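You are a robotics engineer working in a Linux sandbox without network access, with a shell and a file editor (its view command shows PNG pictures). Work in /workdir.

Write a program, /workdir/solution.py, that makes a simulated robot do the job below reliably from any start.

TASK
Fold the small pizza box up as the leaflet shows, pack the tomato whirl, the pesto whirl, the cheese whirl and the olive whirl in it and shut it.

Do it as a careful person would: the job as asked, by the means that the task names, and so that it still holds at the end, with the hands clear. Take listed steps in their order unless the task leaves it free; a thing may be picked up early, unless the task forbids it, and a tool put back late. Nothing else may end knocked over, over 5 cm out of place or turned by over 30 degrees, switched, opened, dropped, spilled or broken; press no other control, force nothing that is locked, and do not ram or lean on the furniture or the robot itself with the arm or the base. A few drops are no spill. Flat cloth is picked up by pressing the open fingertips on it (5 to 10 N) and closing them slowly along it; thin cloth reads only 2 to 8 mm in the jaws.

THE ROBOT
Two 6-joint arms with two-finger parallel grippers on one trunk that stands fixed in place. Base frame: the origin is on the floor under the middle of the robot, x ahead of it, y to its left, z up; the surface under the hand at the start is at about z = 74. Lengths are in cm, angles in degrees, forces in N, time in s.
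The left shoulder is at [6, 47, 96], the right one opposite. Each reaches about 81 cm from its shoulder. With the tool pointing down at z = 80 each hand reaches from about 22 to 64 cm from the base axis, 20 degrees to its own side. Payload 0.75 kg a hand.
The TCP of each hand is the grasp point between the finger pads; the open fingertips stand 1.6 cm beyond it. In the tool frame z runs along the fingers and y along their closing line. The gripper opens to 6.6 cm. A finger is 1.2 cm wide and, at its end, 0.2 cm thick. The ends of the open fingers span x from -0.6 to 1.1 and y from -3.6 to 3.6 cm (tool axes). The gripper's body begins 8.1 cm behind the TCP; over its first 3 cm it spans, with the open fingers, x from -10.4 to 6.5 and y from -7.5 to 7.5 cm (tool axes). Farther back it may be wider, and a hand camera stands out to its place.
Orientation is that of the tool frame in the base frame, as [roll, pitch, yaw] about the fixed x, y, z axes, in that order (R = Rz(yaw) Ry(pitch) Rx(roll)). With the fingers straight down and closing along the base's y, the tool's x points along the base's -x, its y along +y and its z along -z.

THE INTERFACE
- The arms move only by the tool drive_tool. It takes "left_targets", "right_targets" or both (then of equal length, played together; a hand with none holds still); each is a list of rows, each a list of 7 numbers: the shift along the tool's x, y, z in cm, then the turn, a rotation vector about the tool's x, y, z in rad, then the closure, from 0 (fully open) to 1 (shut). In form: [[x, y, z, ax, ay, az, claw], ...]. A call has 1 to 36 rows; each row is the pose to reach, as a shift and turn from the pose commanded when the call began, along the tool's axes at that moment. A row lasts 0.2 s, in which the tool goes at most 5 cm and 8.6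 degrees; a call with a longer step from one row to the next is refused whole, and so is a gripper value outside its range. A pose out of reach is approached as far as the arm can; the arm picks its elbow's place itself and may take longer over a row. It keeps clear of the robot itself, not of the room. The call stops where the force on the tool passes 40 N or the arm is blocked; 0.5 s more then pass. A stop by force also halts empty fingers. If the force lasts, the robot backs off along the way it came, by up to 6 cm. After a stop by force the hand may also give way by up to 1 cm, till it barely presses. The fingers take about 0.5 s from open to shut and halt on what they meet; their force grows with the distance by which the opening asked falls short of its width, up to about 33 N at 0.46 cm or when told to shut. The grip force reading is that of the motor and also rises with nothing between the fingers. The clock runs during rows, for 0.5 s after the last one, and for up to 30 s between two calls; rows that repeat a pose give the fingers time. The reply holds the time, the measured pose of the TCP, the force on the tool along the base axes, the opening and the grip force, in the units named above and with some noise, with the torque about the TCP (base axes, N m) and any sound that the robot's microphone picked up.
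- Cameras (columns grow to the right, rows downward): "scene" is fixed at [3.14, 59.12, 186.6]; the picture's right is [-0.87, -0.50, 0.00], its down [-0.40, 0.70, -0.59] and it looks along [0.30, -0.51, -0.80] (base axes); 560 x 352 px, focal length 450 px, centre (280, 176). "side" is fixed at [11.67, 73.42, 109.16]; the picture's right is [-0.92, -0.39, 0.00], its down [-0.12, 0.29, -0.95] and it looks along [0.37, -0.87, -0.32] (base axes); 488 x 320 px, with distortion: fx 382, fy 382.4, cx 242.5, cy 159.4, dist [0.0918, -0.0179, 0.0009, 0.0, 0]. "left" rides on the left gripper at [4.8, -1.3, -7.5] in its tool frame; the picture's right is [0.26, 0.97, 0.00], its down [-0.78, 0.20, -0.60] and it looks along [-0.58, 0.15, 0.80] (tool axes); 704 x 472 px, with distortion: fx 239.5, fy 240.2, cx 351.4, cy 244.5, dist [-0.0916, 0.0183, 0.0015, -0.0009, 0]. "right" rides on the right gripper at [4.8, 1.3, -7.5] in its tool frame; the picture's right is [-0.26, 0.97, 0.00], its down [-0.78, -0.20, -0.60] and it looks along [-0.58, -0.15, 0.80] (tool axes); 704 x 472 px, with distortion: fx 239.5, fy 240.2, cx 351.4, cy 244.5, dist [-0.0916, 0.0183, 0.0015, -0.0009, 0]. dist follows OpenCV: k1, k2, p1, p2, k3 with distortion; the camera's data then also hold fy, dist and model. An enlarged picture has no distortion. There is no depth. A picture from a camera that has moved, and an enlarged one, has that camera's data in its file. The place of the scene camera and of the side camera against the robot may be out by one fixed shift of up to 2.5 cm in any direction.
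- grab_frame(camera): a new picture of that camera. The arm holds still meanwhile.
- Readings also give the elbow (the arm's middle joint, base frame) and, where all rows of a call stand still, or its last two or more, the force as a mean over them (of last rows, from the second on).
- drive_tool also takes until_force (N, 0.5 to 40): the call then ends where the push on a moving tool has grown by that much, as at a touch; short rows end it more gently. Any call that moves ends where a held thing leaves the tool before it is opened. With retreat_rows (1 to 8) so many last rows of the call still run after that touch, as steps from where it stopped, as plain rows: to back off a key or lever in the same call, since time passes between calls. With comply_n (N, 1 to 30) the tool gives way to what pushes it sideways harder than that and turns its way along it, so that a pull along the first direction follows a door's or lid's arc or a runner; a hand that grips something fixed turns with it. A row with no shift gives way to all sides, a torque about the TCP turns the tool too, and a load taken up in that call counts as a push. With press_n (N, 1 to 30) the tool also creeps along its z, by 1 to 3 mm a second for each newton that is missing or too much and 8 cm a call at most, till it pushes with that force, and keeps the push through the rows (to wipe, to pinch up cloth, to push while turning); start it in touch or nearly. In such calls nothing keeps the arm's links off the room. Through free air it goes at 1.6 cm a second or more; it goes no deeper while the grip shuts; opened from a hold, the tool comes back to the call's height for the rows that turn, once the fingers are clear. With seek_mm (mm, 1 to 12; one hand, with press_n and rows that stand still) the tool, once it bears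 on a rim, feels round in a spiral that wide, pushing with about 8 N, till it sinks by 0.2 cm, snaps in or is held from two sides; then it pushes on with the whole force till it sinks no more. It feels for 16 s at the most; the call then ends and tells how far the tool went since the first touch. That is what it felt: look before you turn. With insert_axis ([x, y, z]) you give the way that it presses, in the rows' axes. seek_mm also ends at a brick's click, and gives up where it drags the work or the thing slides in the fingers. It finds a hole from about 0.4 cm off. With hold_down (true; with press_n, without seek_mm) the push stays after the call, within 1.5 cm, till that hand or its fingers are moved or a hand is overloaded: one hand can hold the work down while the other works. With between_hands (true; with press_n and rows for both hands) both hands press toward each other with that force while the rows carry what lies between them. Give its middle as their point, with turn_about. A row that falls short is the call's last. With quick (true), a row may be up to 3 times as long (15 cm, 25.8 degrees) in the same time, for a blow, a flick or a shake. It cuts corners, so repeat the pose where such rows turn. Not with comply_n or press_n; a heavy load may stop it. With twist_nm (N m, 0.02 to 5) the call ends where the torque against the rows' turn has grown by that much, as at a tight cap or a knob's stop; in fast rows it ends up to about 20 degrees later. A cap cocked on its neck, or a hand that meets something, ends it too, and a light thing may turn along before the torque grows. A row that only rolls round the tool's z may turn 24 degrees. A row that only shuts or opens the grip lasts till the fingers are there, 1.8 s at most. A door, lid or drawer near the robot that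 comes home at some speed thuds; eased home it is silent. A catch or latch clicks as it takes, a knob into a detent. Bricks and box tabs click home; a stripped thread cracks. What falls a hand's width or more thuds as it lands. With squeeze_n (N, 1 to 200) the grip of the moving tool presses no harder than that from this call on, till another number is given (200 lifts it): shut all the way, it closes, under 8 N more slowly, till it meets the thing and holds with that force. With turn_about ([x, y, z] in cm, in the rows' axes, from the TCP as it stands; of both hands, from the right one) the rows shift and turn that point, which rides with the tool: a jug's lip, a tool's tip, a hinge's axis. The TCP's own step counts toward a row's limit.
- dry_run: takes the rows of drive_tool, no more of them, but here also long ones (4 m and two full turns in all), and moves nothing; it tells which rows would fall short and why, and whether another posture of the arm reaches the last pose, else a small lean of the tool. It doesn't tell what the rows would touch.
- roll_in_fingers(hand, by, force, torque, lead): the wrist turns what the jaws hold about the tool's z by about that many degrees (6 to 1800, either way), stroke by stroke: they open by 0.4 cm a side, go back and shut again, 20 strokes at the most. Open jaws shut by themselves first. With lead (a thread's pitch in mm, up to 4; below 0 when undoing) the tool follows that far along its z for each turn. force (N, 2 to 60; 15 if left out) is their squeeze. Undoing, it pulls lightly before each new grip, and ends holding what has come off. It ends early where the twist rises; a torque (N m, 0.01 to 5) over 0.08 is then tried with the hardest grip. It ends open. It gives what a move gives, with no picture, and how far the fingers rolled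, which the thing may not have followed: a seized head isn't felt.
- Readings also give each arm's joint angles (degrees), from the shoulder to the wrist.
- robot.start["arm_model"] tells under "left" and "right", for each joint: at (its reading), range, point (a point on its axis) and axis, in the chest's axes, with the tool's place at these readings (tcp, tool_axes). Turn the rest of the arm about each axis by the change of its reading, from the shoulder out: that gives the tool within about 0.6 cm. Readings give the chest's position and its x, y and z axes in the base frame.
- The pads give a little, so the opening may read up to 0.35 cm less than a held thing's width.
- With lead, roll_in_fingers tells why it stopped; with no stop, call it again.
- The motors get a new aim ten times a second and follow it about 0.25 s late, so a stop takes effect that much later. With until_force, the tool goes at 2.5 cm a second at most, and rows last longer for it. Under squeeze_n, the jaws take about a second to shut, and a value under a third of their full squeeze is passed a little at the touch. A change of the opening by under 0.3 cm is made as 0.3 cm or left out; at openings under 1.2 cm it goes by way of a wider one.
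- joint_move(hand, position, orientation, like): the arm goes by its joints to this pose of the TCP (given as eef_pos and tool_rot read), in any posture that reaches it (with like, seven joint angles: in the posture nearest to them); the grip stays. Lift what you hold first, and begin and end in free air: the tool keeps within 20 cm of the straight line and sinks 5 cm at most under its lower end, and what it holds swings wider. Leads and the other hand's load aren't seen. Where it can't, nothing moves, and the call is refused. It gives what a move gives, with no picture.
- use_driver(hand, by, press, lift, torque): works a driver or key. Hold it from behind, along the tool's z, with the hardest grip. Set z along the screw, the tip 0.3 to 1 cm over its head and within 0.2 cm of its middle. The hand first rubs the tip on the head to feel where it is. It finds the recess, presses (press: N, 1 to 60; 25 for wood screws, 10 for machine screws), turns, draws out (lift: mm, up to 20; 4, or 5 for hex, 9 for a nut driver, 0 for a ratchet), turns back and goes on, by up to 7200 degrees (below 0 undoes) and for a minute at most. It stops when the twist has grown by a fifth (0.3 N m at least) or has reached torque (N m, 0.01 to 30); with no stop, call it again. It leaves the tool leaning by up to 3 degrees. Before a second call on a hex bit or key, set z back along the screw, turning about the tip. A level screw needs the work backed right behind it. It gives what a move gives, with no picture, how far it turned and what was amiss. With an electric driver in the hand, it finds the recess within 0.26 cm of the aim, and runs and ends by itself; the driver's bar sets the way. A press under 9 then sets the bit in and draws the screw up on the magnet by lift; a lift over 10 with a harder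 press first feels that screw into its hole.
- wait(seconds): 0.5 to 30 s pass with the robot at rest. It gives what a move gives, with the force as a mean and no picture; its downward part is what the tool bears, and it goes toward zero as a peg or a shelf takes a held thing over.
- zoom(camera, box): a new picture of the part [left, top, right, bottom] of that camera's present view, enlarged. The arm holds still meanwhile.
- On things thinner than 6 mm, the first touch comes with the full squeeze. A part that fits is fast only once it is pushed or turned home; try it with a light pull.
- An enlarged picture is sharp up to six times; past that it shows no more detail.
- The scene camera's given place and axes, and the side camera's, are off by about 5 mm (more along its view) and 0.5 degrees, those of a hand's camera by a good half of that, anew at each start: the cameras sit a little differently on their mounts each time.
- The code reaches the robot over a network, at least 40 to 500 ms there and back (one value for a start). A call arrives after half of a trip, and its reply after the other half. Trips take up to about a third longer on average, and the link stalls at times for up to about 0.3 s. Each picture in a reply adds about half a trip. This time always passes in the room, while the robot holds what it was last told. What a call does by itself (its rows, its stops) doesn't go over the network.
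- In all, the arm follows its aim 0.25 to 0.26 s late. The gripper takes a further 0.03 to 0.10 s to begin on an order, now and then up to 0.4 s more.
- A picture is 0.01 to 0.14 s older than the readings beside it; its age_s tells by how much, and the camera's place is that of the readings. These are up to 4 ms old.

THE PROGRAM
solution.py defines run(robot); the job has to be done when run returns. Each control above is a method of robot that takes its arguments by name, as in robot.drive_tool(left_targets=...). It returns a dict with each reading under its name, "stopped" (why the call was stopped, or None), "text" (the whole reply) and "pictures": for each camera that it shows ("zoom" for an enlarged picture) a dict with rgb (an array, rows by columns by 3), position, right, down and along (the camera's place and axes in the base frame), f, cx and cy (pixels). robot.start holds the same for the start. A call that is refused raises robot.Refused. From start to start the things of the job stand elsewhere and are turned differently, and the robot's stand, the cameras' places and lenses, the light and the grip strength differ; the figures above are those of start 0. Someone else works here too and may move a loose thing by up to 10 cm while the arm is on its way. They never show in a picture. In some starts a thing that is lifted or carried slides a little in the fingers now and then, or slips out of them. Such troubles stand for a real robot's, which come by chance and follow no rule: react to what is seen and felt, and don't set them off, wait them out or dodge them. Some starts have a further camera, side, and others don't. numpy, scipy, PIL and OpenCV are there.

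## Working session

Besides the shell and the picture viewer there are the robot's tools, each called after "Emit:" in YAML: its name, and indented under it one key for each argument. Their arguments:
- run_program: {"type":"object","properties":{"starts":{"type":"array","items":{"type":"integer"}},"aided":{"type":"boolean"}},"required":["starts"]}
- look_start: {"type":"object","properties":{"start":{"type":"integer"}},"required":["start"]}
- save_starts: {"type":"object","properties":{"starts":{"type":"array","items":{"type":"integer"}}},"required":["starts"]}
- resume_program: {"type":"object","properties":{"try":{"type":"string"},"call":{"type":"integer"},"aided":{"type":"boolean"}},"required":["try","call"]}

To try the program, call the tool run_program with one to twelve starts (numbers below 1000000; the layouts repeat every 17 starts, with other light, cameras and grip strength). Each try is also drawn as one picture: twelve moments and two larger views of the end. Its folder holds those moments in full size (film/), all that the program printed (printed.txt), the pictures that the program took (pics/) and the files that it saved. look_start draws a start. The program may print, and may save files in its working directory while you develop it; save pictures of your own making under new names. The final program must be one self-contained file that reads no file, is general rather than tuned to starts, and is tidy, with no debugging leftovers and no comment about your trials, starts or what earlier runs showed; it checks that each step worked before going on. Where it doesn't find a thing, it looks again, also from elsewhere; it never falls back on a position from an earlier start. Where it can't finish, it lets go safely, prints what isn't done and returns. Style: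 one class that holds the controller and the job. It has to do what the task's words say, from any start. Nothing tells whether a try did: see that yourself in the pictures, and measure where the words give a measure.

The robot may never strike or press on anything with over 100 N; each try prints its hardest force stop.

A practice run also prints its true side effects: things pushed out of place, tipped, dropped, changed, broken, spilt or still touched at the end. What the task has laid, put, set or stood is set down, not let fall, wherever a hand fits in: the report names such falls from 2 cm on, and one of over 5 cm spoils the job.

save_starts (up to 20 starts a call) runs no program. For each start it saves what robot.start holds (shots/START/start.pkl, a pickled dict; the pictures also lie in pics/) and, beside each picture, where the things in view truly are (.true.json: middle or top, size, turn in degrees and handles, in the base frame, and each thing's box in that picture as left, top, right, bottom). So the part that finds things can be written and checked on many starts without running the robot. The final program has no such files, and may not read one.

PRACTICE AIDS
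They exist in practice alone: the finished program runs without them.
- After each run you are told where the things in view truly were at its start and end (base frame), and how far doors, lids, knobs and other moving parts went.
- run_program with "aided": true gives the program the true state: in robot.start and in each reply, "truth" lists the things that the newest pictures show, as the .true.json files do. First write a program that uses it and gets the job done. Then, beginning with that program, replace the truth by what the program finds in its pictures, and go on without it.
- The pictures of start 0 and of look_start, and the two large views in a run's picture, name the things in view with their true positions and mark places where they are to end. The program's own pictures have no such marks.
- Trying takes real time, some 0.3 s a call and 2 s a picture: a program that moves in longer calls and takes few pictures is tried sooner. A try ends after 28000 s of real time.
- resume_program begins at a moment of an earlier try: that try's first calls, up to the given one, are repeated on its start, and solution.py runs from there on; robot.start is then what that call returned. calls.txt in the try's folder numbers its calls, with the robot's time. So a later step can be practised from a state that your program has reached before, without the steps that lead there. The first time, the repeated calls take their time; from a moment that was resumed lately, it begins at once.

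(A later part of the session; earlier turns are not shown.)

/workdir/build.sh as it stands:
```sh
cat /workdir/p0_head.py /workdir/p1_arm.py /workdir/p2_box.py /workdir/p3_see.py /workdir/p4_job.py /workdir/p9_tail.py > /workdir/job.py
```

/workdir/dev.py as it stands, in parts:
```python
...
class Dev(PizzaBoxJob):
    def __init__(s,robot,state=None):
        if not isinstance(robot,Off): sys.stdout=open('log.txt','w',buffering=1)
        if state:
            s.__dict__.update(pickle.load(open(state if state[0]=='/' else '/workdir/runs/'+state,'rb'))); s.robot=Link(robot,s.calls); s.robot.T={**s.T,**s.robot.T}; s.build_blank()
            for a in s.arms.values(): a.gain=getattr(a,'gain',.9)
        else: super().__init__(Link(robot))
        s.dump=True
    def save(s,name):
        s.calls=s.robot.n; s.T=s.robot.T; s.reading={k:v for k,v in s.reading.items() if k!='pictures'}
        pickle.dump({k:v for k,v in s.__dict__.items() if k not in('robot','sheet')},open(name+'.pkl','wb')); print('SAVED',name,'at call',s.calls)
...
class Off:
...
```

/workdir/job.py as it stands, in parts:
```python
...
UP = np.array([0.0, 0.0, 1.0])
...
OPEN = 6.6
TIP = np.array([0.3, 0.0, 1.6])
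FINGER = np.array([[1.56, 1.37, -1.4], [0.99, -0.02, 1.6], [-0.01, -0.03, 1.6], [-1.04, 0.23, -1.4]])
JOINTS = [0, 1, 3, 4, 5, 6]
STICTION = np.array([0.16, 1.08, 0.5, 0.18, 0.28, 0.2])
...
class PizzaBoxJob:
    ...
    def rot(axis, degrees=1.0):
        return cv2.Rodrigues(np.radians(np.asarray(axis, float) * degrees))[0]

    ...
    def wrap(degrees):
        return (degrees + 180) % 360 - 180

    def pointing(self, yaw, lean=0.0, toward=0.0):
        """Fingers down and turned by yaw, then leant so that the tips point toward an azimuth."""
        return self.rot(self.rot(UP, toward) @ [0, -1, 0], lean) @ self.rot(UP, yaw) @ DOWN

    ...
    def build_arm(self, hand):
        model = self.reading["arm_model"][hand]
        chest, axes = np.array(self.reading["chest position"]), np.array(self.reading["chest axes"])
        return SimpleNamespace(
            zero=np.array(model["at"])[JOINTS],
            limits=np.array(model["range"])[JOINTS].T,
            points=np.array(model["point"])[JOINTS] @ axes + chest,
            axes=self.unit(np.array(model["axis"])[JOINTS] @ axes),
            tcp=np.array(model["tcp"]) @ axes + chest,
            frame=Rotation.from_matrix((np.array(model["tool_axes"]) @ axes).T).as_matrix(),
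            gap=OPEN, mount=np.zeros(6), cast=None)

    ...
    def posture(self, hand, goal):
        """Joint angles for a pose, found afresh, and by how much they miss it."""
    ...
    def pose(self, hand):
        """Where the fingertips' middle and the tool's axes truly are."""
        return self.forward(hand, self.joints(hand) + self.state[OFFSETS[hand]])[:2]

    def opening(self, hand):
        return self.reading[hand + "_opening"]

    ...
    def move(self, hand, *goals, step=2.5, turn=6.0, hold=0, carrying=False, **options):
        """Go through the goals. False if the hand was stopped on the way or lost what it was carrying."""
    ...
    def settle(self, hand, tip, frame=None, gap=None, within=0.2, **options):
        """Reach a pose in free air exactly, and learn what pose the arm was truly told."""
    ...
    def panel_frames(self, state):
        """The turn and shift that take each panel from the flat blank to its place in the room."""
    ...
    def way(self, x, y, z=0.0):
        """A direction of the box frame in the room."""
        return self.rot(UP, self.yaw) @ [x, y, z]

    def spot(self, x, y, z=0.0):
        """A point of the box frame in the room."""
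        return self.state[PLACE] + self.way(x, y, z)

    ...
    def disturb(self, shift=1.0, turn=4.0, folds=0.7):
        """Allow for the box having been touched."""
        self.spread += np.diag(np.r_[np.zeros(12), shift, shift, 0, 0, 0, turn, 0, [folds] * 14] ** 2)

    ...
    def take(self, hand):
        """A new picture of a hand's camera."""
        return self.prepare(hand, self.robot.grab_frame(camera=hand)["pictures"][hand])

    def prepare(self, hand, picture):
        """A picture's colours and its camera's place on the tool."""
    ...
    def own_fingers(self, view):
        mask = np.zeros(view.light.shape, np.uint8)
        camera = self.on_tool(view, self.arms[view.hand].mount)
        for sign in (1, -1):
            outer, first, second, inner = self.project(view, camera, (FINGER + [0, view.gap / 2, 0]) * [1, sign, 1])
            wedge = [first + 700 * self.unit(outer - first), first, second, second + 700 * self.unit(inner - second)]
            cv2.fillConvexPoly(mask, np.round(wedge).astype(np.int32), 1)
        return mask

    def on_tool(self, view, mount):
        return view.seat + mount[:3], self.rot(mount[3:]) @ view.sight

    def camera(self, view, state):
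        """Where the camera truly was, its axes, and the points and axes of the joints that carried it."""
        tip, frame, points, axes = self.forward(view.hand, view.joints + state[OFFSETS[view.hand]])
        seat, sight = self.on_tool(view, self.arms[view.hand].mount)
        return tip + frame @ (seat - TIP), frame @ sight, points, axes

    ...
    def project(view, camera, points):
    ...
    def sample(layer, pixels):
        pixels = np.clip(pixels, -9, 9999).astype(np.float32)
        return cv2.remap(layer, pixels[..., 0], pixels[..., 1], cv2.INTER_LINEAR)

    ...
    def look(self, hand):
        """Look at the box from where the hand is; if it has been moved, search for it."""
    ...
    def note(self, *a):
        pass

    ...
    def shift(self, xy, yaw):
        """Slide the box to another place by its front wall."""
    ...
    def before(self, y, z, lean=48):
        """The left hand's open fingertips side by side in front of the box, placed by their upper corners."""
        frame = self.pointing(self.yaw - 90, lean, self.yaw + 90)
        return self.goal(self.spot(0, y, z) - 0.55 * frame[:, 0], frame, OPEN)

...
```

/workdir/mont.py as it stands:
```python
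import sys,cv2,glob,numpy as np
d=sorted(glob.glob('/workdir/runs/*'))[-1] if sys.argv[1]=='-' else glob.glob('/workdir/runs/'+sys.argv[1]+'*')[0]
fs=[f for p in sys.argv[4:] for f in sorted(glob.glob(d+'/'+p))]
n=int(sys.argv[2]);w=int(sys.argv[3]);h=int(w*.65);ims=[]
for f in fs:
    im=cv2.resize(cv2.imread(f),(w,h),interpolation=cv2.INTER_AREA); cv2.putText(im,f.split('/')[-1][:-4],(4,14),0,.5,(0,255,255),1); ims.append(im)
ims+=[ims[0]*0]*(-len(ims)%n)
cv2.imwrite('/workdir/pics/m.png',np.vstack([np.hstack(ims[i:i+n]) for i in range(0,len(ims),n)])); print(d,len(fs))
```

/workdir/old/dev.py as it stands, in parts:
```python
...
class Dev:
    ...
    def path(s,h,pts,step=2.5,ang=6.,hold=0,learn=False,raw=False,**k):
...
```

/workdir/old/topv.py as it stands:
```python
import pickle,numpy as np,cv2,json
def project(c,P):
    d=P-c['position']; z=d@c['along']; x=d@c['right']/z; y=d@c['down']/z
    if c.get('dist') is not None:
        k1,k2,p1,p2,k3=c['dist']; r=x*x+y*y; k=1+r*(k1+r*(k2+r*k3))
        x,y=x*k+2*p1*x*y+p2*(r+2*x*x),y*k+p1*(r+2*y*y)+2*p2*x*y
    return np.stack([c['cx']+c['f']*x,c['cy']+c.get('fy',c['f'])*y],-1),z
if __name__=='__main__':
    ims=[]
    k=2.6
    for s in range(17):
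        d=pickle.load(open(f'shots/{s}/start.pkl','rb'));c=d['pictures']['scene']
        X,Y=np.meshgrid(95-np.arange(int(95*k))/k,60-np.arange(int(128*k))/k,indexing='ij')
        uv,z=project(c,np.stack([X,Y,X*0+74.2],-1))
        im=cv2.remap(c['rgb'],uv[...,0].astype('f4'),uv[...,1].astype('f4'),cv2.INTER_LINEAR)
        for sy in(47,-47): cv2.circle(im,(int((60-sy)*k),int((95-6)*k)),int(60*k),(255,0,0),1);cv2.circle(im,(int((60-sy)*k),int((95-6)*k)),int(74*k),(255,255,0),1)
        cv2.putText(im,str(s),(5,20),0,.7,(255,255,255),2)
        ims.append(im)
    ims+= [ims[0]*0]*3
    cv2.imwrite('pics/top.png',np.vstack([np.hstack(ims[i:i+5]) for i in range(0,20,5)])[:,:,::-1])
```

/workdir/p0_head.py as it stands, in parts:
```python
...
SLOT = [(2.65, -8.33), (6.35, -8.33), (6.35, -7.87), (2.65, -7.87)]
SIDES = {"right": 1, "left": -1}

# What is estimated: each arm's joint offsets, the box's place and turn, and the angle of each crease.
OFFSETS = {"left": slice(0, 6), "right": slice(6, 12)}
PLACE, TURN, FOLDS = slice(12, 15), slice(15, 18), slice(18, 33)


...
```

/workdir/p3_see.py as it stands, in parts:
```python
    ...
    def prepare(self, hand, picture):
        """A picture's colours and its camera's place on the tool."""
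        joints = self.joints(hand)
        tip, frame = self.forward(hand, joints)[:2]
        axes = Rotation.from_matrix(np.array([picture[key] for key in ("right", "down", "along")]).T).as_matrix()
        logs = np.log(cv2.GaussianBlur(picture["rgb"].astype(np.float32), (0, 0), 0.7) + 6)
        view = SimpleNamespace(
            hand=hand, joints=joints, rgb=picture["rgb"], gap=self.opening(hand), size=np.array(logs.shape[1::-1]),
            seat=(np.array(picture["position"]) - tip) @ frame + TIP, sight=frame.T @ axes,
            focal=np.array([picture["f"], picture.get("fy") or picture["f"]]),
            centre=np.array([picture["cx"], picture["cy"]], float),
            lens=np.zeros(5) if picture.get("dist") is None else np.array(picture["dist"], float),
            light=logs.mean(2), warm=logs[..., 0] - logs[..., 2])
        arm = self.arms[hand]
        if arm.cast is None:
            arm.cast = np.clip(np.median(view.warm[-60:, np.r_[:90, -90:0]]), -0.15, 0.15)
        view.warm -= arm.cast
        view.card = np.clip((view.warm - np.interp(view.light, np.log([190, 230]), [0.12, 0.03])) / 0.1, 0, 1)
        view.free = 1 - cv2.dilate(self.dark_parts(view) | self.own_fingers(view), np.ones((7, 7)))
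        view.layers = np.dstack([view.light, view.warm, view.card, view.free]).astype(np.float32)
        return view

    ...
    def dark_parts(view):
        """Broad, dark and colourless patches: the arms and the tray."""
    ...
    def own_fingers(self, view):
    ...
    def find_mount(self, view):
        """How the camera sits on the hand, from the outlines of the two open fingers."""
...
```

Emit:
resume_program:
  try: "060_start7"
  call: 527
  aided: true

```text
start 7: the program ran to its end; ended at 1171 s after 39 calls; force stops 0; side effects: none; picture: runs/062_start7/film.png
truly, at the start (base frame, cm): small pizza box middle [41.1, 7.8, 74.1], turned -177.0 degrees; tomato whirl middle [35.7, -35.6, 75.5], turned -81.0 degrees; small pizza box inside top [41.1, 7.7, 74.3], turned -177.0 degrees; pesto whirl middle [37.1, -44.1, 75.5], turned -11.0 degrees; cheese whirl middle [44.2, -34.2, 75.5], turned 59.0 degrees; olive whirl middle [45.6, -42.7, 75.5], turned 129.0 degrees; small pizza box right back ear middle [31.0, -3.9, 74.1], turned to 0.0 degrees (shut 90.0, open 0.0); small pizza box right side middle [30.4, 7.3, 74.1], turned to -0.0 degrees (shut 90.0, open 0.0); small pizza box back wall middle [41.7, -3.4, 74.1], turned to -0.0 degrees (shut 90.0, open 0.0); small pizza box right lid wing middle [32.6, -14.9, 74.1], turned to 0.0 degrees (shut 90.0, open 0.0); small pizza box lid middle [42.2, -14.1, 74.1], turned to 0.0 degrees (shut 90.0, open 0.0); small pizza box right front ear middle [29.8, 18.5, 74.1], turned to -0.0 degrees (shut 90.0, open 0.0); small pizza box left back ear middle [52.4, -2.8, 74.1], turned to 0.0 degrees (shut 90.0, open 0.0); small pizza box front wall middle [40.5, 19.0, 74.1],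 turned to -0.0 degrees (shut 90.0, open 0.0); small pizza box left side middle [51.8, 8.4, 74.1], turned to -0.0 degrees (shut 90.0, open 0.0); small baking tray middle [40.7, -39.2, 74.5], turned -81.0 degrees
truly, at the end (base frame, cm): small pizza box middle [36.9, 8.7, 74.1], turned 177.0 degrees; tomato whirl middle [35.7, -35.6, 75.5], turned -81.0 degrees; small pizza box inside top [36.9, 8.5, 74.3], turned 177.0 degrees; pesto whirl middle [37.1, -44.1, 75.5], turned -11.0 degrees; cheese whirl middle [44.2, -34.2, 75.5], turned 59.0 degrees; olive whirl middle [45.6, -42.7, 75.5], turned 129.0 degrees; small pizza box wall top middle [37.3, 17.0, 79.3], turned to 87.3 degrees (shut 90.0, open 0.0); small pizza box front wall middle [37.3, 17.3, 76.7], turned to 89.4 degrees (shut 90.0, open 0.0); small pizza box lid flap middle [37.2, 16.2, 77.2], turned to 88.6 degrees (shut 90.0, open 0.0); small pizza box inner wall middle [37.3, 16.6, 76.8], turned to 91.9 degrees (shut 90.0, open 0.0); small pizza box lid middle [36.8, 8.0, 79.3], turned to 91.3 degrees (shut 90.0, open 0.0); small pizza box back wall middle [36.4, 0.0, 76.7], turned to 88.6 degrees (shut 90.0, open 0.0); small pizza box left back ear middle [41.8, 0.1, 76.7], turned to 90.6 degrees (shut 90.0, open 0.0); small pizza box right back ear middle [31.1, 0.7, 76.7], turned to 90.7 degrees (shut 90.0, open 0.0); small pizza box left lid wing middle [44.6, 8.0, 77.3], turned to 87.8 degrees (shut 90.0, open 0.0); small pizza box right lid wing middle [29.1, 8.8, 77.3], turned to 87.8 degrees (shut 90.0, open 0.0)
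truly, parts that move: small pizza box right back ear turns from 90 (shut) to 0 (open) degrees: 0 at the start, 0 to 101.3 on the way, 90.7 at the end; small pizza box right side turns from 90 (shut) to 0 (open) degrees: -0 at the start, -0 to 89.1 on the way, 89.1 at the end; small pizza box back wall turns from 90 (shut) to 0 (open) degrees: -0 at the start, -0 to 90.9 on the way, 88.6 at the end; small pizza box right lid wing turns from 90 (shut) to 0 (open) degrees: 0 at the start, 0 to 87.8 on the way, 87.8 at the end; small pizza box lid turns from 90 (shut) to 0 (open) degrees: 0 at the start, -0.4 to 91.3 on the way, 91.3 at the end; small pizza box right front ear turns from 90 (shut) to 0 (open) degrees: -0 at the start, -0 to -0 on the way, -0 at the end; small pizza box left back ear turns from 90 (shut) to 0 (open) degrees: 0 at the start, 0 to 101.5 on the way, 90.6 at the end; small pizza box front wall turns from 90 (shut) to 0 (open) degrees: -0 at the start, -0 to 90.5 on the way, 89.4 at the end
```

```bash
cd /workdir && ./lg2 | sed 's/[lr]be=[0-9]* *//g; s/to=8. //; s/in=91 //; s/ err \[[^]]*\]//'; python3 mont.py - 3 520 '?.png' 'v5[4-9]*.jpg'
```

```text
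/workdir/runs/062_start7/
 529 look l ok 43/115 s2 box 37.0,9.0,179 err(0.4,0.0,1) to=83/88 /93
rear -1
 534 back r at [-0.01 24.13 10.59] w 6.6/6.6 gf 0 F [-2 0 -9] | 36.6,8.7,178 ba=46 rw=86 lw=88 fl=70
 535 back r at [-0.07 20.21 13.66] w 6.59/6.6 gf 0 F [0 -2 -9] | 36.6,8.7,178 ba=59 rw=86 li=2 lw=88 fl=70
 536 back r at [-0.02 16.24 15.6 ] w 6.59/6.6 gf 0 F [-9 -8 2] | 36.5,8.6,178 1 ba=70 rw=86 li=4 lw=88 fl=70
 537 back r at [-0.12 12.06 16.42] w 6.59/6.6 gf 0 F [-8 -10 2] | 36.6,8.6,178 1 ba=82 rw=86 li=6 lw=88 fl=70
 538 back r at [-0.07 7.57 16.48] w 6.6/6.6 gf 0 F [-8 -11 3] | 36.6,8.3,178 7 ba=90 rw=86 li=8 lw=88 fl=70
 539 lid r at [-0.1 8.23 13.53] w 6.59/6.6 gf 0 F [1 0 5] | 36.6,8.1,178 9 ba=90 rw=86 li=8 lw=88 fl=70
 540 lid r at [-0.31 7.84 11.64] w 6.59/6.6 gf 0 F [-8 -12 4] | 36.6,8.1,178 11 ba=91 rw=86 li=17 lw=88
 541 lid r at [-0.38 7.35 10.38] w 6.59/6.6 gf 0 F [-8 -12 4] | 36.7,8.2,178 8 ba=91 rw=86 li=29 lw=88
 542 lid r at [-0.35 7.06 9.05] w 6.58/6.6 gf 0 F [-8 -13 4] | 36.6,8.4,178 4 ba=91 rw=86 li=40 lw=88
 543 lid r at [-0.52 6.44 8.11] w 5.83/5.9 gf 0 F [-10 -15 4] | 36.8,8.8,179 1 ba=91 rw=86 li=47 in=92 lw=88 fl=70
 544 lid r at [-0.8 6.1 7.65] w 4.82/4.7 gf 2 F [-10 -20 6] | 37.0,9.2,179 ba=91 rw=87 li=51 in=92 lw=88 fl=70
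 545 lid r at [-0.42 6.11 6.54] w 6.27/6.2 gf 2 F [-10 -14 6] | 36.8,8.9,179 ba=91 rw=87 li=65 in=92 lw=88 fl=70
 547 look l ok 17/90 s5 box 37.0,8.6,178 err(0.2,-0.4,-1) to=83/87 li=67/66 /99
SAVED ajar at call 548
-6.33327431448214 11.663767817317165
 551 flap l at [-0.19 -8.85 9.15] w 6.57/6.6 gf 0 F [-10 8 4] | 36.8,9.0,179 ba=91 rw=87 li=66 in=92 lw=87 fl=85
 552 flap l at [-0.2 -8.04 8.54] w 6.58/6.6 gf 0 F [-10 7 5] | 36.8,9.0,179 ba=91 rw=87 li=66 in=92 lw=87 fl=105
 553 flap l at [-0.28 -7.79 8.11] w 6.58/6.6 gf 0 F [-9 8 6] | 36.8,9.0,179 ba=91 rw=87 li=66 in=92 lw=87 fl=111
 555 lid r at [-0.36 5.88 6.17] w 6.21/6.1 gf 0 F [-9 -14 5] | 36.8,9.0,178 ba=86 rw=87 li=75 in=92 lw=87 fl=108
 556 lid r at [-0.35 5.9 6.08] w 6.17/6.1 gf 0 F [-8 -13 6] | 36.9,8.9,177 ba=86 rw=88 li=78 in=92 lw=88 fl=108
 557 lid r at [-0.46 5.85 5.87] w 5.91/6.0 gf 1 F [-9 -16 7] | 37.0,8.7,177 ba=87 rw=88 li=82 in=92 lw=88 fl=93
 559 away l at [-0.17 -11.27 10.22] w 6.58/6.6 gf 0 F [10 -4 -7] | 37.0,8.7,177 ba=87 rw=88 li=82 in=92 lw=88 fl=93
 560 lid r at [-0.34 5.79 5.64] w 5.88/5.9 gf 0 F [-9 -15 4] | 36.9,8.7,177 ba=87 rw=88 li=86 in=92 lw=88 fl=91
 561 lid r at [-0.35 5.74 5.44] w 5.88/5.8 gf 0 F [-9 -15 4] | 36.9,8.7,177 ba=88 rw=88 li=90 in=92 lw=88 fl=89
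 562 lid r at [-0.36 5.62 5.46] w 5.87/5.7 gf 0 F [-10 -17 5] | 36.9,8.7,177 ba=89 rw=88 li=91 in=92 lw=88 fl=89
SAVED down at call 563
 564 free r at [-0.32 5.6 15.36] w 5.86/5.7 gf 0 F [0 1 -7] | 36.9,8.7,177 ba=89 rw=88 li=91 in=92 lw=88 fl=89
 565 free r at [-0.32 5.6 15.36] w 5.86/5.7 gf 0 F [0 1 -7] | 36.9,8.7,177 ba=89 rw=88 li=91 in=92 lw=88 fl=89
/workdir/runs/062_start7 6
```

View /workdir/pics/m.png

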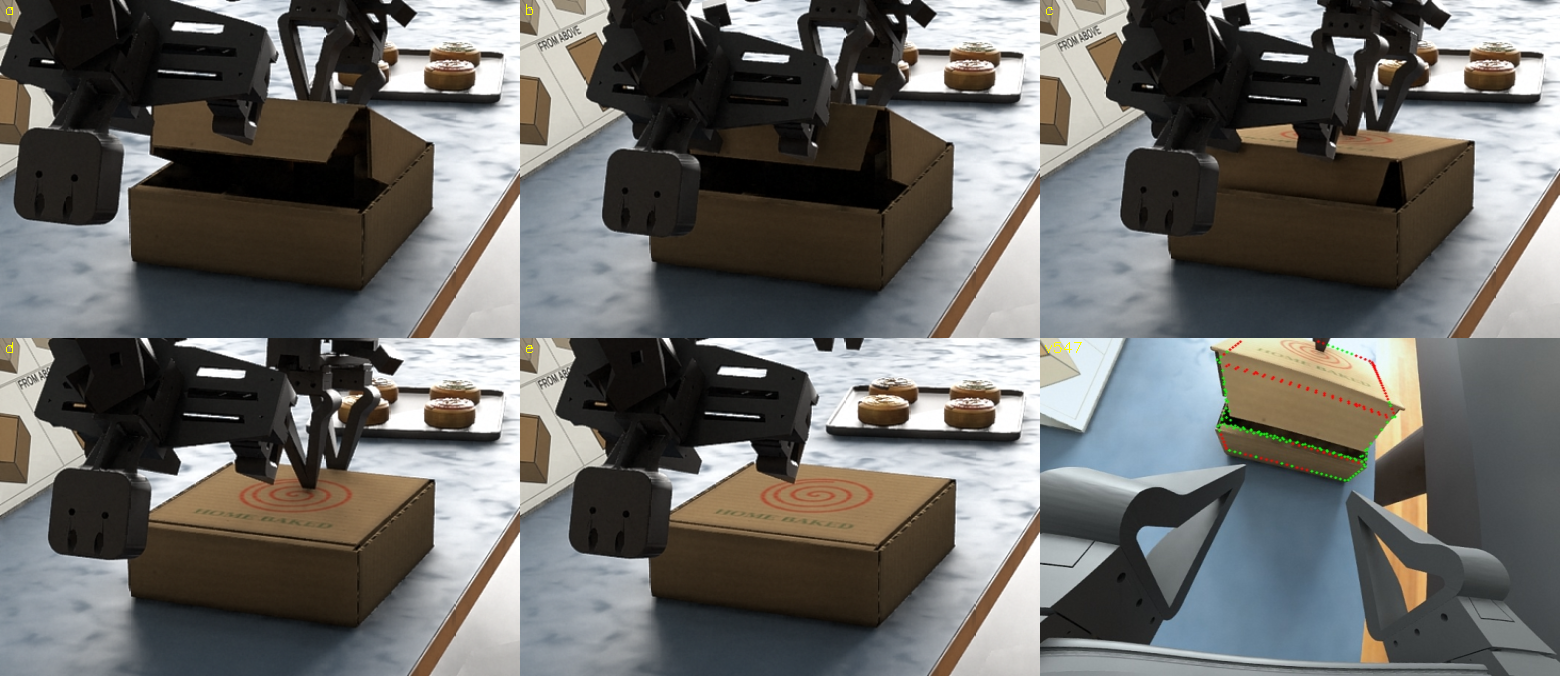

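```bash
cd /workdir
python3 - <<'E'
import json,glob,pickle,numpy as np,cv2
ims=[]
for n in sorted(int(d.split('/')[1]) for d in glob.glob('shots/*')):
    T={}
    for f in glob.glob(f'shots/{n}/pics/000_*.true.json'):
        cam=f.split('_')[-1].split('.')[0]
        for t in json.load(open(f))['things']: T.setdefault(t['name'],t).setdefault('cams',[]).append(cam[:2])
    s=pickle.load(open(f'shots/{n}/start.pkl','rb'))
    if n<17: print(n,np.round(s['right_eef_pos']),[(k[:3],*np.round(t['centre'][:2]).astype(int).tolist(),''.join(t['cams'])) for k,t in T.items() if 'whirl' in k or 'tray' in k],[k for k in T if 'pizza' not in k and 'whirl' not in k and 'tray' not in k])
    if n==7: print(T['small pizza box inside'],T['small baking tray'])
print(len(glob.glob('shots/*')))
E
```

```text
0 [ 37. -30. 103.] [('tom', 46, -33, 'siscrile'), ('pes', 49, -41, 'siscrile'), ('che', 54, -30, 'siscrile'), ('oli', 57, -38, 'siscrile')] []
1 [ 35. -30.  99.] [('tom', 48, -28, 'siscrile'), ('pes', 47, -36, 'siscrile'), ('che', 57, -29, 'siscrile'), ('oli', 56, -38, 'siscrile'), ('sma', 52, -33, 'siscrile')] []
2 [ 35. -36.  99.] [('tom', 44, -30, 'siscrile'), ('pes', 40, -38, 'siscrile'), ('che', 52, -35, 'siscrile'), ('oli', 47, -42, 'siscrile'), ('sma', 46, -36, 'siscrile')] []
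3 [ 42. -35. 105.] [('tom', 45, -29, 'siscrile'), ('pes', 45, -38, 'siscrile'), ('che', 53, -29, 'siscrile'), ('oli', 54, -38, 'siscrile'), ('sma', 49, -33, 'siscrile')] []
4 [ 30. -37. 106.] [('tom', 34, -38, 'siscrile'), ('pes', 34, -47, 'siscrile'), ('che', 42, -38, 'siscrile'), ('oli', 42, -47, 'siscrile'), ('sma', 38, -42, 'siscrile')] []
5 [ 34. -40. 100.] [('tom', 37, -34, 'siscrile'), ('pes', 33, -41, 'siscrile'), ('che', 45, -37, 'siscrile'), ('oli', 41, -45, 'siscrile'), ('sma', 39, -39, 'siscrile')] []
6 [ 32. -34. 100.] [('tom', 29, -32, 'siscrile'), ('pes', 28, -41, 'siscrile'), ('che', 37, -34, 'siscrile'), ('oli', 36, -42, 'siscrile'), ('sma', 32, -37, 'siscrile')] []
7 [ 34. -36. 106.] [('tom', 36, -36, 'siscrile'), ('pes', 37, -44, 'siscrile'), ('che', 44, -34, 'siscrile'), ('oli', 46, -43, 'siscrile'), ('sma', 41, -39, 'siscrile')] []
{'name': 'small pizza box inside', 'top': [41.1, 7.7, 74.3], 'size': [13.6, 13.6], 'yaw': -177.0, 'cams': ['si', 'sc', 'ri', 'le']} {'name': 'small baking tray', 'centre': [40.7, -39.2, 74.5], 'size': [19.0, 19.0, 1.0], 'yaw': -81.0, 'tilt': 0, 'foot_top_z': [74.0, 75.0], 'box': [237, 162, 294, 178], 'cams': ['si', 'sc', 'ri', 'le']}
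8 [ 26. -37. 103.] [('tom', 32, -39, 'siscrile'), ('pes', 33, -48, 'siscrile'), ('che', 41, -38, 'siscrile'), ('oli', 42, -47, 'siscrile'), ('sma', 37, -43, 'siscrile')] []
9 [ 30. -46. 101.] [('tom', 32, -38, 'siscrile'), ('pes', 32, -46, 'siscrile'), ('che', 41, -39, 'siscrile'), ('oli', 40, -47, 'siscrile'), ('sma', 36, -42, 'siscrile')] []
10 [ 24. -78.  97.] [('tom', 45, -30, 'siscrile'), ('pes', 44, -39, 'siscrile'), ('che', 54, -31, 'siscrile'), ('oli', 53, -40, 'siscrile')] ['green collar', 'teat', 'green teat cover']
11 [ 30. -34.  99.] [('tom', 30, -34, 'siscrile'), ('pes', 29, -43, 'siscrile'), ('che', 38, -34, 'siscrile'), ('oli', 38, -43, 'siscrile'), ('sma', 34, -38, 'siscrile')] []
12 [ 33. -26. 104.] [('tom', 40, -30, 'siscrile'), ('pes', 41, -39, 'siscrile'), ('che', 49, -30, 'siscrile'), ('oli', 49, -39, 'siscrile'), ('sma', 45, -34, 'siscrile')] []
13 [ 30. -37. 103.] [('tom', 33, -33, 'siscrile'), ('pes', 29, -41, 'siscrile'), ('che', 40, -37, 'siscrile'), ('oli', 37, -45, 'siscrile'), ('sma', 35, -39, 'siscrile')] []
14 [ 33. -46. 103.] [('tom', 28, -39, 'siscrile'), ('pes', 28, -48, 'siscrile'), ('che', 37, -39, 'siscrile'), ('oli', 36, -48, 'siscrile'), ('sma', 32, -44, 'siscrile')] []
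15 [ 38. -23. 103.] [('tom', 57, -17, 'siscrile'), ('pes', 62, -24, 'siscrile'), ('che', 63, -12, 'siscrile'), ('oli', 69, -18, 'siscrile')] []
16 [ 30. -41. 104.] [('tom', 32, -39, 'siscrile'), ('pes', 35, -47, 'siscrile'), ('che', 40, -36, 'siscrile'), ('oli', 43, -44, 'siscrile')] []
17
```

View /workdir/start0/pics/000_right.png

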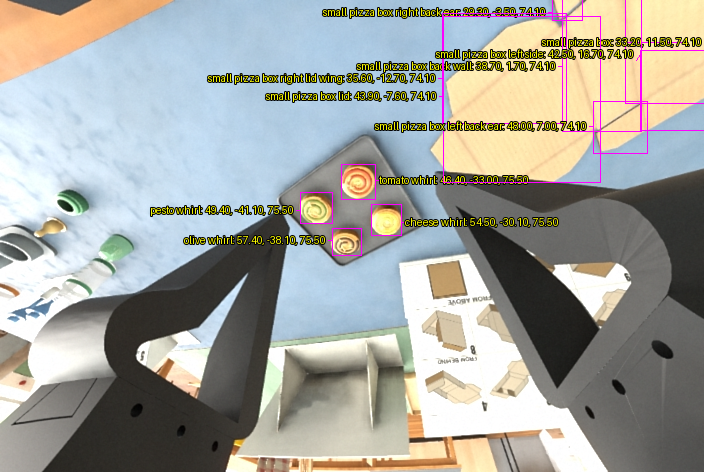

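```bash
cd /workdir && cat > t3.py <<'E'
from dev import *
ims=[]
for n in range(17):
    d=Dev(Off(n)); v=d.prepare('right',d.reading['pictures']['right'])
    T=d.robot.T; W=[t for k,t in T.items() if 'whirl' in k]; c=np.mean([t['centre'] for t in W],0)
    print(n,{tuple(t['size']) for t in W},{tuple(t['foot_top_z']) for t in W},end='; ')
    g=np.arange(-24,24,.2); P=np.stack([*np.meshgrid(c[0]-g,c[1]-g,indexing='ij'),np.full((240,240),76.6)],-1)
    im=d.sample(v.rgb,d.project(v,d.camera(v,d.state),P)); cv2.putText(im,str(n),(3,14),0,.5,(255,0,255),1); ims.append(im)
ims.append(ims[0]*0)
cv2.imwrite('pics/m.png',np.vstack([np.hstack(ims[i:i+6]) for i in (0,6,12)])[:,:,::-1])
E
python3 t3.py
```

```text
0 {(5.2, 5.1, 2.2)} {(74.4, 76.6)}; 1 {(5.2, 5.1, 2.2)} {(74.4, 76.6)}; 2 {(5.2, 5.1, 2.2)} {(74.4, 76.6)}; 3 {(5.2, 5.1, 2.2)} {(74.4, 76.6)}; 4 {(5.2, 5.1, 2.2)} {(74.4, 76.6)}; 5 {(5.2, 5.1, 2.2)} {(74.4, 76.6)}; 6 {(5.2, 5.1, 2.2)} {(74.4, 76.6)}; 7 {(5.2, 5.1, 2.2)} {(74.4, 76.6)}; 8 {(5.2, 5.1, 2.2)} {(74.4, 76.6)}; 9 {(5.2, 5.1, 2.2)} {(74.4, 76.6)}; 10 {(5.2, 5.1, 2.2)} {(74.4, 76.6)}; 11 {(5.2, 5.1, 2.2)} {(74.4, 76.6)}; 12 {(5.2, 5.1, 2.2)} {(74.4, 76.6)}; 13 {(5.2, 5.1, 2.2)} {(74.4, 76.6)}; 14 {(5.2, 5.1, 2.2)} {(74.4, 76.6)}; 15 {(5.2, 5.1, 2.2)} {(74.4, 76.6)}; 16 {(5.2, 5.1, 2.2)} {(74.4, 76.6)}; 
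```

View /workdir/pics/m.png

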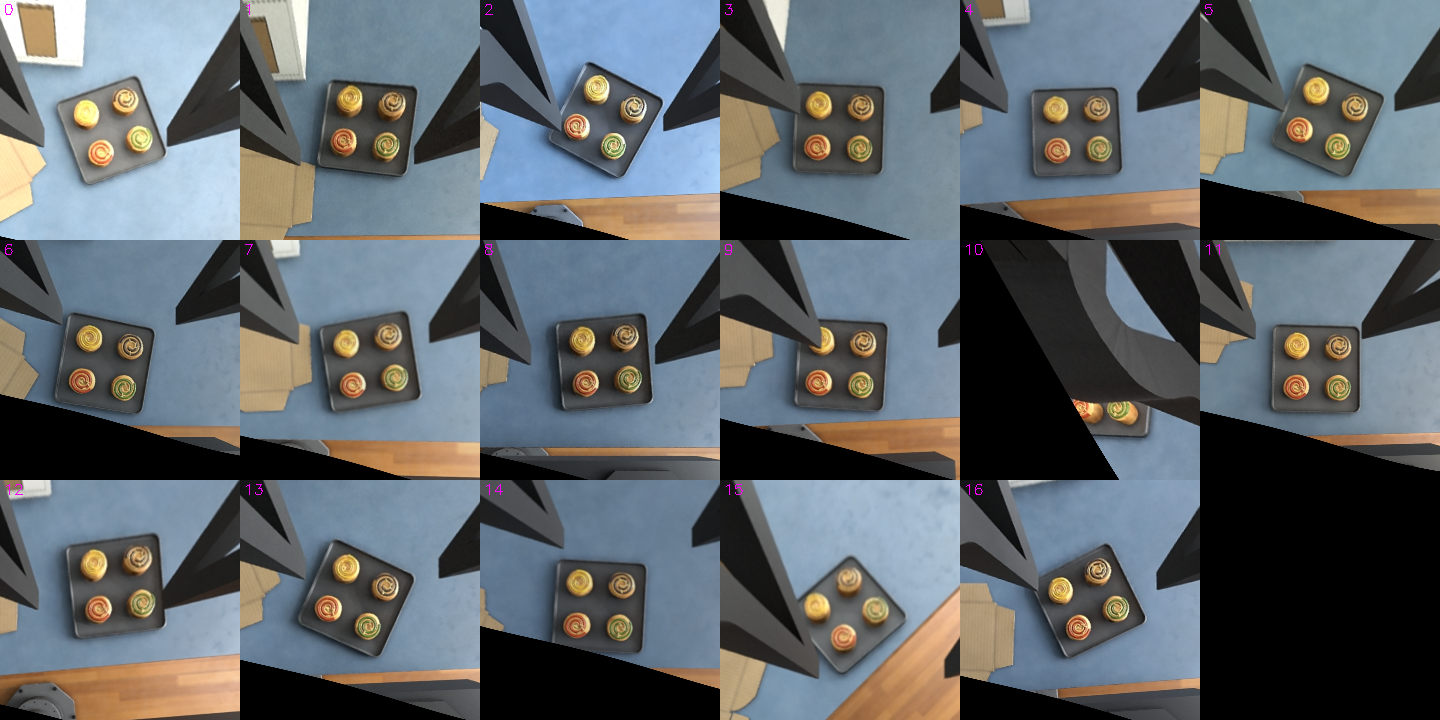

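```bash
cd /workdir && cat >> p3_see.py <<'E'

    def from_above(self, view, middle, reach, height, pitch):
        """A picture laid on a level plane: the plane's points, their log colours, and which ones are in view."""
        grid = np.arange(-reach, reach + 0.01, pitch)
        plane = np.stack(np.broadcast_arrays(middle[0] + grid[:, None], middle[1] + grid, height), -1)
        pixels = self.project(view, self.camera(view, self.state), plane)
        logs = np.log(self.sample(cv2.GaussianBlur(view.rgb.astype(np.float32), (0, 0), 0.7), pixels) + 6)
        return plane, logs, self.sample(1.0 - view.fingers, pixels) > 0.99

    def whirls(self, view, middle, reach):
        """The whirls around a point, best first: round, golden things with a rim and a spiral."""
        plane, logs, shown = self.from_above(view, middle, reach + 4, self.state[PLACE][2] + TRAY + WHIRL_HEIGHT, 0.15)
        shown = cv2.erode(shown.astype(np.float32), np.ones((5, 5)))
        x, y = np.mgrid[-28:29, -28:29] * 0.15
        radius, bearing = np.hypot(x, y), np.arctan2(y, x)

        def mean(layer, low, high, wave=1):
            ring = (radius >= low) & (radius < high)
            return (cv2.filter2D(layer * shown, -1, ring * wave / ring.sum())
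                    / np.maximum(cv2.filter2D(shown, -1, ring / ring.sum()), 0.7))

        down, across = np.gradient(cv2.GaussianBlur(logs, (0, 0), 0.7), axis=(0, 1))
        energy = (down ** 2 + across ** 2).sum(2) + 0.04 ** 2
        straight, slanted = (down ** 2 - across ** 2).sum(2) / energy, 2 * (down * across).sum(2) / energy
        spiral, rim = (mean(straight, low, high, np.cos(2 * bearing)) + mean(slanted, low, high, np.sin(2 * bearing))
                       for low, high in ((0.6, 2.2), (2.3, 2.9)))
        golden = np.clip(logs[..., :2].mean(2) - logs[..., 2] - 0.7 * self.arms[view.hand].cast, 0, 1)
        inner = mean(golden, 0, 2.5)
        score = (0.4 * spiral + 0.6 * rim + 0.5 * (inner - mean(golden, 3.4, 4.2))) * np.clip(inner / 0.4, 0, 1)
        found = []
        peaks = (score == cv2.dilate(score, np.ones((41, 41)))) & (score > self.least)
        for i, j in np.argwhere(peaks[26:-26, 26:-26]) + 26:
            colours = logs[i - 11:i + 12, j - 11:j + 12].mean((0, 1))
            weight = np.maximum(score[i - 2:i + 3, j - 2:j + 3] - 0.9 * score[i, j], 0)[..., None]
            found.append(SimpleNamespace(top=(plane[i - 2:i + 3, j - 2:j + 3] * weight).sum((0, 1)) / weight.sum(), score=score[i, j],
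                                         red=colours[0] - colours[1], light=colours[:2].mean(), parts=(spiral[i,j],rim[i,j],inner[i,j])))
        return sorted(found, key=lambda whirl: -whirl.score)
    least = 0.3
E
python3 - <<'E'
s=open('p3_see.py').read()
s=s.replace("""        view.free = 1 - cv2.dilate(self.dark_parts(view) | self.own_fingers(view), np.ones((7, 7)))""","""        view.fingers = self.own_fingers(view)
        view.free = 1 - cv2.dilate(self.dark_parts(view) | view.fingers, np.ones((7, 7)))""")
open('p3_see.py','w').write(s)
s=open('p0_head.py').read()
s=s.replace('''SIDES = {"right": 1, "left": -1}
''','''SIDES = {"right": 1, "left": -1}

# The whirls, the height at which the tray bears them, and their places in the box.
WHIRL_RADIUS, WHIRL_HEIGHT, TRAY = 2.6, 2.2, 0.4
PLACES = [(2.3, 2.5), (-3.9, 2.5), (2.3, -3.7), (-3.9, -3.7)]
''')
open('p0_head.py','w').write(s)
E
sh build.sh
cat > t3.py <<'E'
from dev import *
for n in range(17):
    d=Dev(Off(n)); v=d.prepare('right',d.reading['pictures']['right']); d.arms['right'].mount=d.find_mount(v)[1]; v=d.prepare('right',d.reading['pictures']['right'])
    T=d.robot.T; W={k[:3]:np.array(t['centre']) for k,t in T.items() if 'whirl' in k}
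    d.least=.2; t=time.time(); F=d.whirls(v,(45,-30),32); t=time.time()-t
    o=[]
    for f in F[:6]:
        k=min(W,key=lambda k:np.linalg.norm((W[k]-f.top)[:2])); e=np.linalg.norm((W[k]-f.top)[:2])
        o.append(f"{k} {f.score:.2f} r{f.red:.2f} l{f.light:.1f}" if e<4.2 else f"?{f.score:.2f}@{f.top[0]:.0f},{f.top[1]:.0f}")
    print(n,' | '.join(o))
print(t)
E
python3 t3.py
```

```text
0 tom 1.00 r0.30 l5.4 | pes 0.91 r0.04 l5.4 | che 0.83 r0.03 l5.5 | oli 0.79 r0.15 l5.3 | ?0.33@73,-18 | ?0.32@67,-21
1 tom 1.01 r0.45 l5.0 | pes 0.96 r0.09 l5.0 | che 0.95 r0.21 l5.2 | oli 0.78 r0.21 l5.0 | ?0.30@27,-30 | ?0.22@34,-22
2 tom 1.01 r0.31 l5.2 | pes 0.98 r-0.04 l5.1 | che 0.93 r0.09 l5.4 | oli 0.81 r0.10 l5.1 | ?0.25@27,-34
3 tom 1.12 r0.45 l5.0 | che 1.07 r0.22 l5.2 | pes 1.04 r0.10 l5.0 | oli 0.89 r0.24 l4.9 | ?0.23@47,-19 | ?0.22@40,-15
4 tom 1.09 r0.40 l5.0 | pes 1.01 r0.08 l5.0 | che 1.00 r0.18 l5.3 | oli 0.85 r0.18 l5.0 | ?0.39@61,-25 | ?0.34@66,-24
5 tom 1.09 r0.40 l5.1 | che 1.06 r0.17 l5.4 | pes 1.04 r0.05 l5.1 | oli 0.91 r0.17 l5.0 | ?0.35@23,-39 | ?0.21@35,-23
6 che 1.15 r0.20 l5.2 | tom 1.13 r0.46 l4.9 | pes 1.05 r0.04 l4.9 | oli 0.94 r0.19 l4.8 | ?0.33@63,-24 | ?0.32@70,-24
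7 tom 1.06 r0.38 l5.1 | che 0.97 r0.16 l5.3 | pes 0.96 r0.07 l5.1 | oli 0.83 r0.17 l5.0 | ?0.34@22,-35 | ?0.30@32,-9
8 tom 1.06 r0.42 l4.9 | che 0.99 r0.19 l5.2 | pes 0.97 r0.06 l4.9 | oli 0.80 r0.19 l4.8 | ?0.39@68,-22 | ?0.33@30,-4
9 tom 1.11 r0.45 l5.0 | pes 1.04 r0.08 l5.0 | oli 0.90 r0.23 l5.0 | che 0.81 r0.14 l5.0 | ?0.31@32,-8 | ?0.29@21,-40
10 ?0.65@39,-44 | ?0.64@39,-37 | ?0.25@19,-56
11 tom 1.11 r0.48 l5.0 | che 1.08 r0.23 l5.3 | pes 1.03 r0.09 l5.0 | oli 0.88 r0.22 l5.0 | ?0.33@69,-18 | ?0.32@68,-34
12 tom 1.03 r0.41 l5.1 | che 0.91 r0.19 l5.3 | pes 0.91 r0.09 l5.1 | oli 0.77 r0.20 l5.0 | ?0.37@75,-11 | ?0.34@29,-25
13 tom 1.10 r0.41 l5.1 | che 1.07 r0.20 l5.3 | pes 1.01 r0.07 l5.0 | oli 0.91 r0.19 l5.0 | ?0.31@69,-35 | ?0.31@77,-37
14 che 1.12 r0.20 l5.2 | tom 1.12 r0.44 l4.9 | pes 1.03 r0.07 l4.9 | oli 0.95 r0.20 l4.9 | ?0.45@70,-29 | ?0.35@38,-6
15 tom 0.96 r0.36 l5.2 | che 0.92 r0.19 l5.4 | pes 0.86 r0.10 l5.2 | oli 0.75 r0.18 l5.2 | ?0.32@31,-10 | ?0.22@24,-58
16 tom 1.06 r0.44 l5.0 | che 1.00 r0.19 l5.3 | pes 1.00 r0.07 l5.0 | oli 0.84 r0.19 l5.0 | ?0.32@65,-36 | ?0.32@72,-37
0.1400907039642334
```

```bash
cd /workdir && python3 - <<'E'
s=open('p3_see.py').read()
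s=s.replace("self.least","0.55").replace("    least = 0.3\n","").replace(", parts=(spiral[i,j],rim[i,j],inner[i,j])","")
s=s.replace("""            cv2.fillConvexPoly(mask, np.round(wedge).astype(np.int32), 1)
        return mask""","""            cv2.fillConvexPoly(mask, np.round(wedge).astype(np.int32), 1)
        held = self.arms[view.hand].held
        if held is not None:
            cv2.fillConvexPoly(mask, cv2.convexHull(np.round(self.project(view, camera, held)).astype(np.int32)), 1)
        return mask""")
open('p3_see.py','w').write(s)
s=open('p1_arm.py').read()
s=s.replace("mount=np.zeros(6), cast=None)","mount=np.zeros(6), cast=None, held=None)")
open('p1_arm.py','w').write(s)
s=open('dev.py').read()
s=s.replace("a.gain=getattr(a,'gain',.9)","a.gain=getattr(a,'gain',.9); a.held=getattr(a,'held',None)")
s+='''
def whirls(s,view,middle,reach):
    F=PizzaBoxJob.whirls(s,view,middle,reach); W={k[:3]:np.array(t['centre']) for k,t in s.robot.T.items() if 'whirl' in k}; o=[]; im=view.rgb.copy()
    for f in F:
        k=min(W,key=lambda k:np.linalg.norm((W[k]-f.top)[:2])) if W else ''
        o.append(f"{k} {f.score:.2f} {np.round((f.top-(W[k] if W else 0))[:2],1)}")
        a=np.linspace(0,6.28,24); 
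        for uv in s.project(view,s.camera(view,s.state),f.top+2.6*np.c_[np.cos(a),np.sin(a),0*a]): cv2.circle(im,tuple(np.round(uv).astype(int)),1,(0,255,255),-1)
    print(f" {s.robot.n} whirls",' | '.join(o))
    if s.dump: cv2.imwrite(f'w{s.robot.n:03d}.jpg',im[:,:,::-1])
    return F
Dev.whirls=whirls
'''
open('dev.py','w').write(s)
E
cat > p5_pack.py <<'E'

    # ------------------------------------------------------------------ packing

    def in_box(self, point):
        return (point - self.state[PLACE]) @ self.rot(UP, self.yaw)

    def bearing(self, hand, point):
        return np.degrees(np.arctan2(*(point - self.arms[hand].points[0])[1::-1]))

    def leaning(self, tip, toward, lean, gap=None):
        """The hand leant toward an azimuth, with level jaws and its camera underneath."""
        return self.goal(tip, self.pointing(toward, lean, toward), gap)

    def lean_for(self, tip, toward, least=0):
        """The smallest lean at which the right hand reaches a point with room to spare."""
        beyond = tip + self.rot(UP, self.bearing("right", tip)) @ [2, 0, 0]
        for lean in range(least, 55, 5):
            if self.posture("right", self.leaning(beyond, toward, lean))[1] < 0.1:
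                return lean
        return 55

    def clearance(self, goal):
        """How far the gripper's body stays from the box in a pose."""
        turns, shifts = self.panel_frames(self.state)
        card = np.einsum("nij,nj->ni", turns[self.rim.panel], self.rim.point) + shifts[self.rim.panel]
        return np.linalg.norm((goal.tip + (BODY - TIP) @ goal.frame.T)[:, None] - card, axis=2).min()

    def carry(self, *tips, toward, lean, **options):
        goals = [self.leaning(tip, toward, self.lean_for(tip, toward, lean)) for tip in tips]
        return self.move("right", *goals, carrying=True, **options) and self.opening("right") > 4.2

    def pick(self, top, toward, lean):
        """Take up the whirl that was seen here. False if it isn't in the jaws afterwards."""
        for _ in range(4):
            goal = self.leaning(top + 6 * UP, toward, self.lean_for(top + 6 * UP, toward, lean), OPEN)
            self.settle("right", goal.tip, goal.frame, OPEN, within=0.4)
            seen = [whirl.top for whirl in self.whirls(self.take("right"), top, 12)]
            if not seen:
                return False
            expected, top = top, min(seen, key=lambda point: np.linalg.norm(point - top))
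            if np.linalg.norm(top - expected) < 1.5:
                break
        frame = self.pointing(toward, lean, toward)
        self.settle("right", top + 1.2 * UP, frame)
        self.move("right", self.goal(top - 1.6 * UP), step=0.8)
        self.move("right", self.goal(gap=0), hold=7, squeeze_n=4)
        self.note('grip', 'right')
        ring = np.array([self.rot(UP, angle) @ [WHIRL_RADIUS + 0.4, 0, 0] for angle in range(0, 360, 30)])
        self.arms["right"].held = np.vstack([ring + 1.9 * UP, ring - 0.9 * UP]) @ frame + TIP
        return 4.4 < self.opening("right") < 5.7 and self.carry(top + 5.5 * UP, toward=toward, lean=lean)

    def put(self, place, toward, lean):
        """Set the whirl in the jaws down at a place in the box. False if it was lost on the way."""
        for _ in range(3):
            above = self.spot(*place, 7.5)
            if not (self.carry(above, toward=self.yaw + toward, lean=lean) and self.look("right")):
                return False
            if np.linalg.norm(self.spot(*place, 7.5) - above) < 1.5:
                break
        self.settle("right", self.spot(*place, 6.5), self.pointing(self.yaw + toward, lean, self.yaw + toward))
        down = self.move("right", self.goal(self.spot(*place, 2.5)), self.goal(self.spot(*place, 0.9)), step=0.8, hold=1, carrying=True)
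        self.note('put', 'right')
        self.arms["right"].gap = self.opening("right")
        self.move("right", self.goal(gap=6.1, rest=3), self.goal(self.spot(*place, 3.5)), self.goal(self.spot(*place, 14), gap=OPEN), step=1.5)
        self.disturb(0.3, 1)
        return down

    def survey(self, point, reach):
        """Look down on a point from well above, and give the whirls around it."""
        toward = self.bearing("right", point)
        tip = np.r_[point[:2], self.state[PLACE][2] + 21]
        goal = self.leaning(tip, toward, self.lean_for(tip, toward), OPEN)
        self.settle("right", goal.tip, goal.frame, OPEN, within=2)
        return self.whirls(self.take("right"), point, reach)

    def pack(self):
        toward = -135
        for place in PLACES:
            loose = [w for w in self.survey(np.array([42, -34, 74.]), 28) if np.abs(self.in_box(w.top)[:2]).max() > 8]
            key = {4: lambda w: -w.red, 3: lambda w: w.red + 0.4 * w.light}.get(len(loose), lambda w: -w.light)
            top = min(loose, key=key).top
            radial = self.bearing("right", top)
            lean = max(self.lean_for(self.spot(*place, 7.5), self.yaw + toward), self.lean_for(top + 6 * UP, radial))
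            turns = [turn for turn in radial + np.arange(-90, 91, 15) if self.lean_for(top + 6 * UP, turn, lean) == lean]
            turn = max(turns, key=lambda turn: min(self.clearance(self.leaning(top - 1.6 * UP, turn, lean)), 6)
                       - abs(self.wrap(turn - self.yaw - toward)) / 60)
            print('lean', lean, 'turn', turn)
            if self.pick(top, turn, lean):
                self.carry(self.spot(-15, 26, 9), self.spot(-14, 8, 8), toward=self.yaw + toward, lean=lean)
                self.note('way', 'right')
                self.put(place, toward, lean)
            self.arms["right"].held = None
            self.look("right")
            self.whirls(self.take("right"), self.spot(0, 0), 9)
            self.move("right", self.goal(self.spot(*place, 21)))
E
python3 - <<'E'
s=open('p0_head.py').read()
s=s.replace("JOINTS = [0","BODY = np.array([[0, 7.5, -8.1], [0, -7.5, -8.1], [6.5, 0, -7], [-10.4, 0, -8.1], [-6, 0, -8.1], [0, 0, -8.1]])\nJOINTS = [0")
open('p0_head.py','w').write(s)
E
echo 'cd /workdir; cat p0_head.py p1_arm.py p2_box.py p3_see.py p4_job.py p5_pack.py p9_tail.py > job.py' > build.sh; sh build.sh
cat > solution.py <<'E'
import sys
sys.path.insert(0,'/workdir')
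from dev import *
@guard
def run(robot):
    d=Dev(robot,'060_start7/stood.pkl')
    d.shift((35,5),180)
    d.settle('left',np.array([36,32,92.]),d.pointing(0),OPEN)
    d.save('placed')
    d.pack()
    d.save('packed')
E
```

```text
(no output)
```

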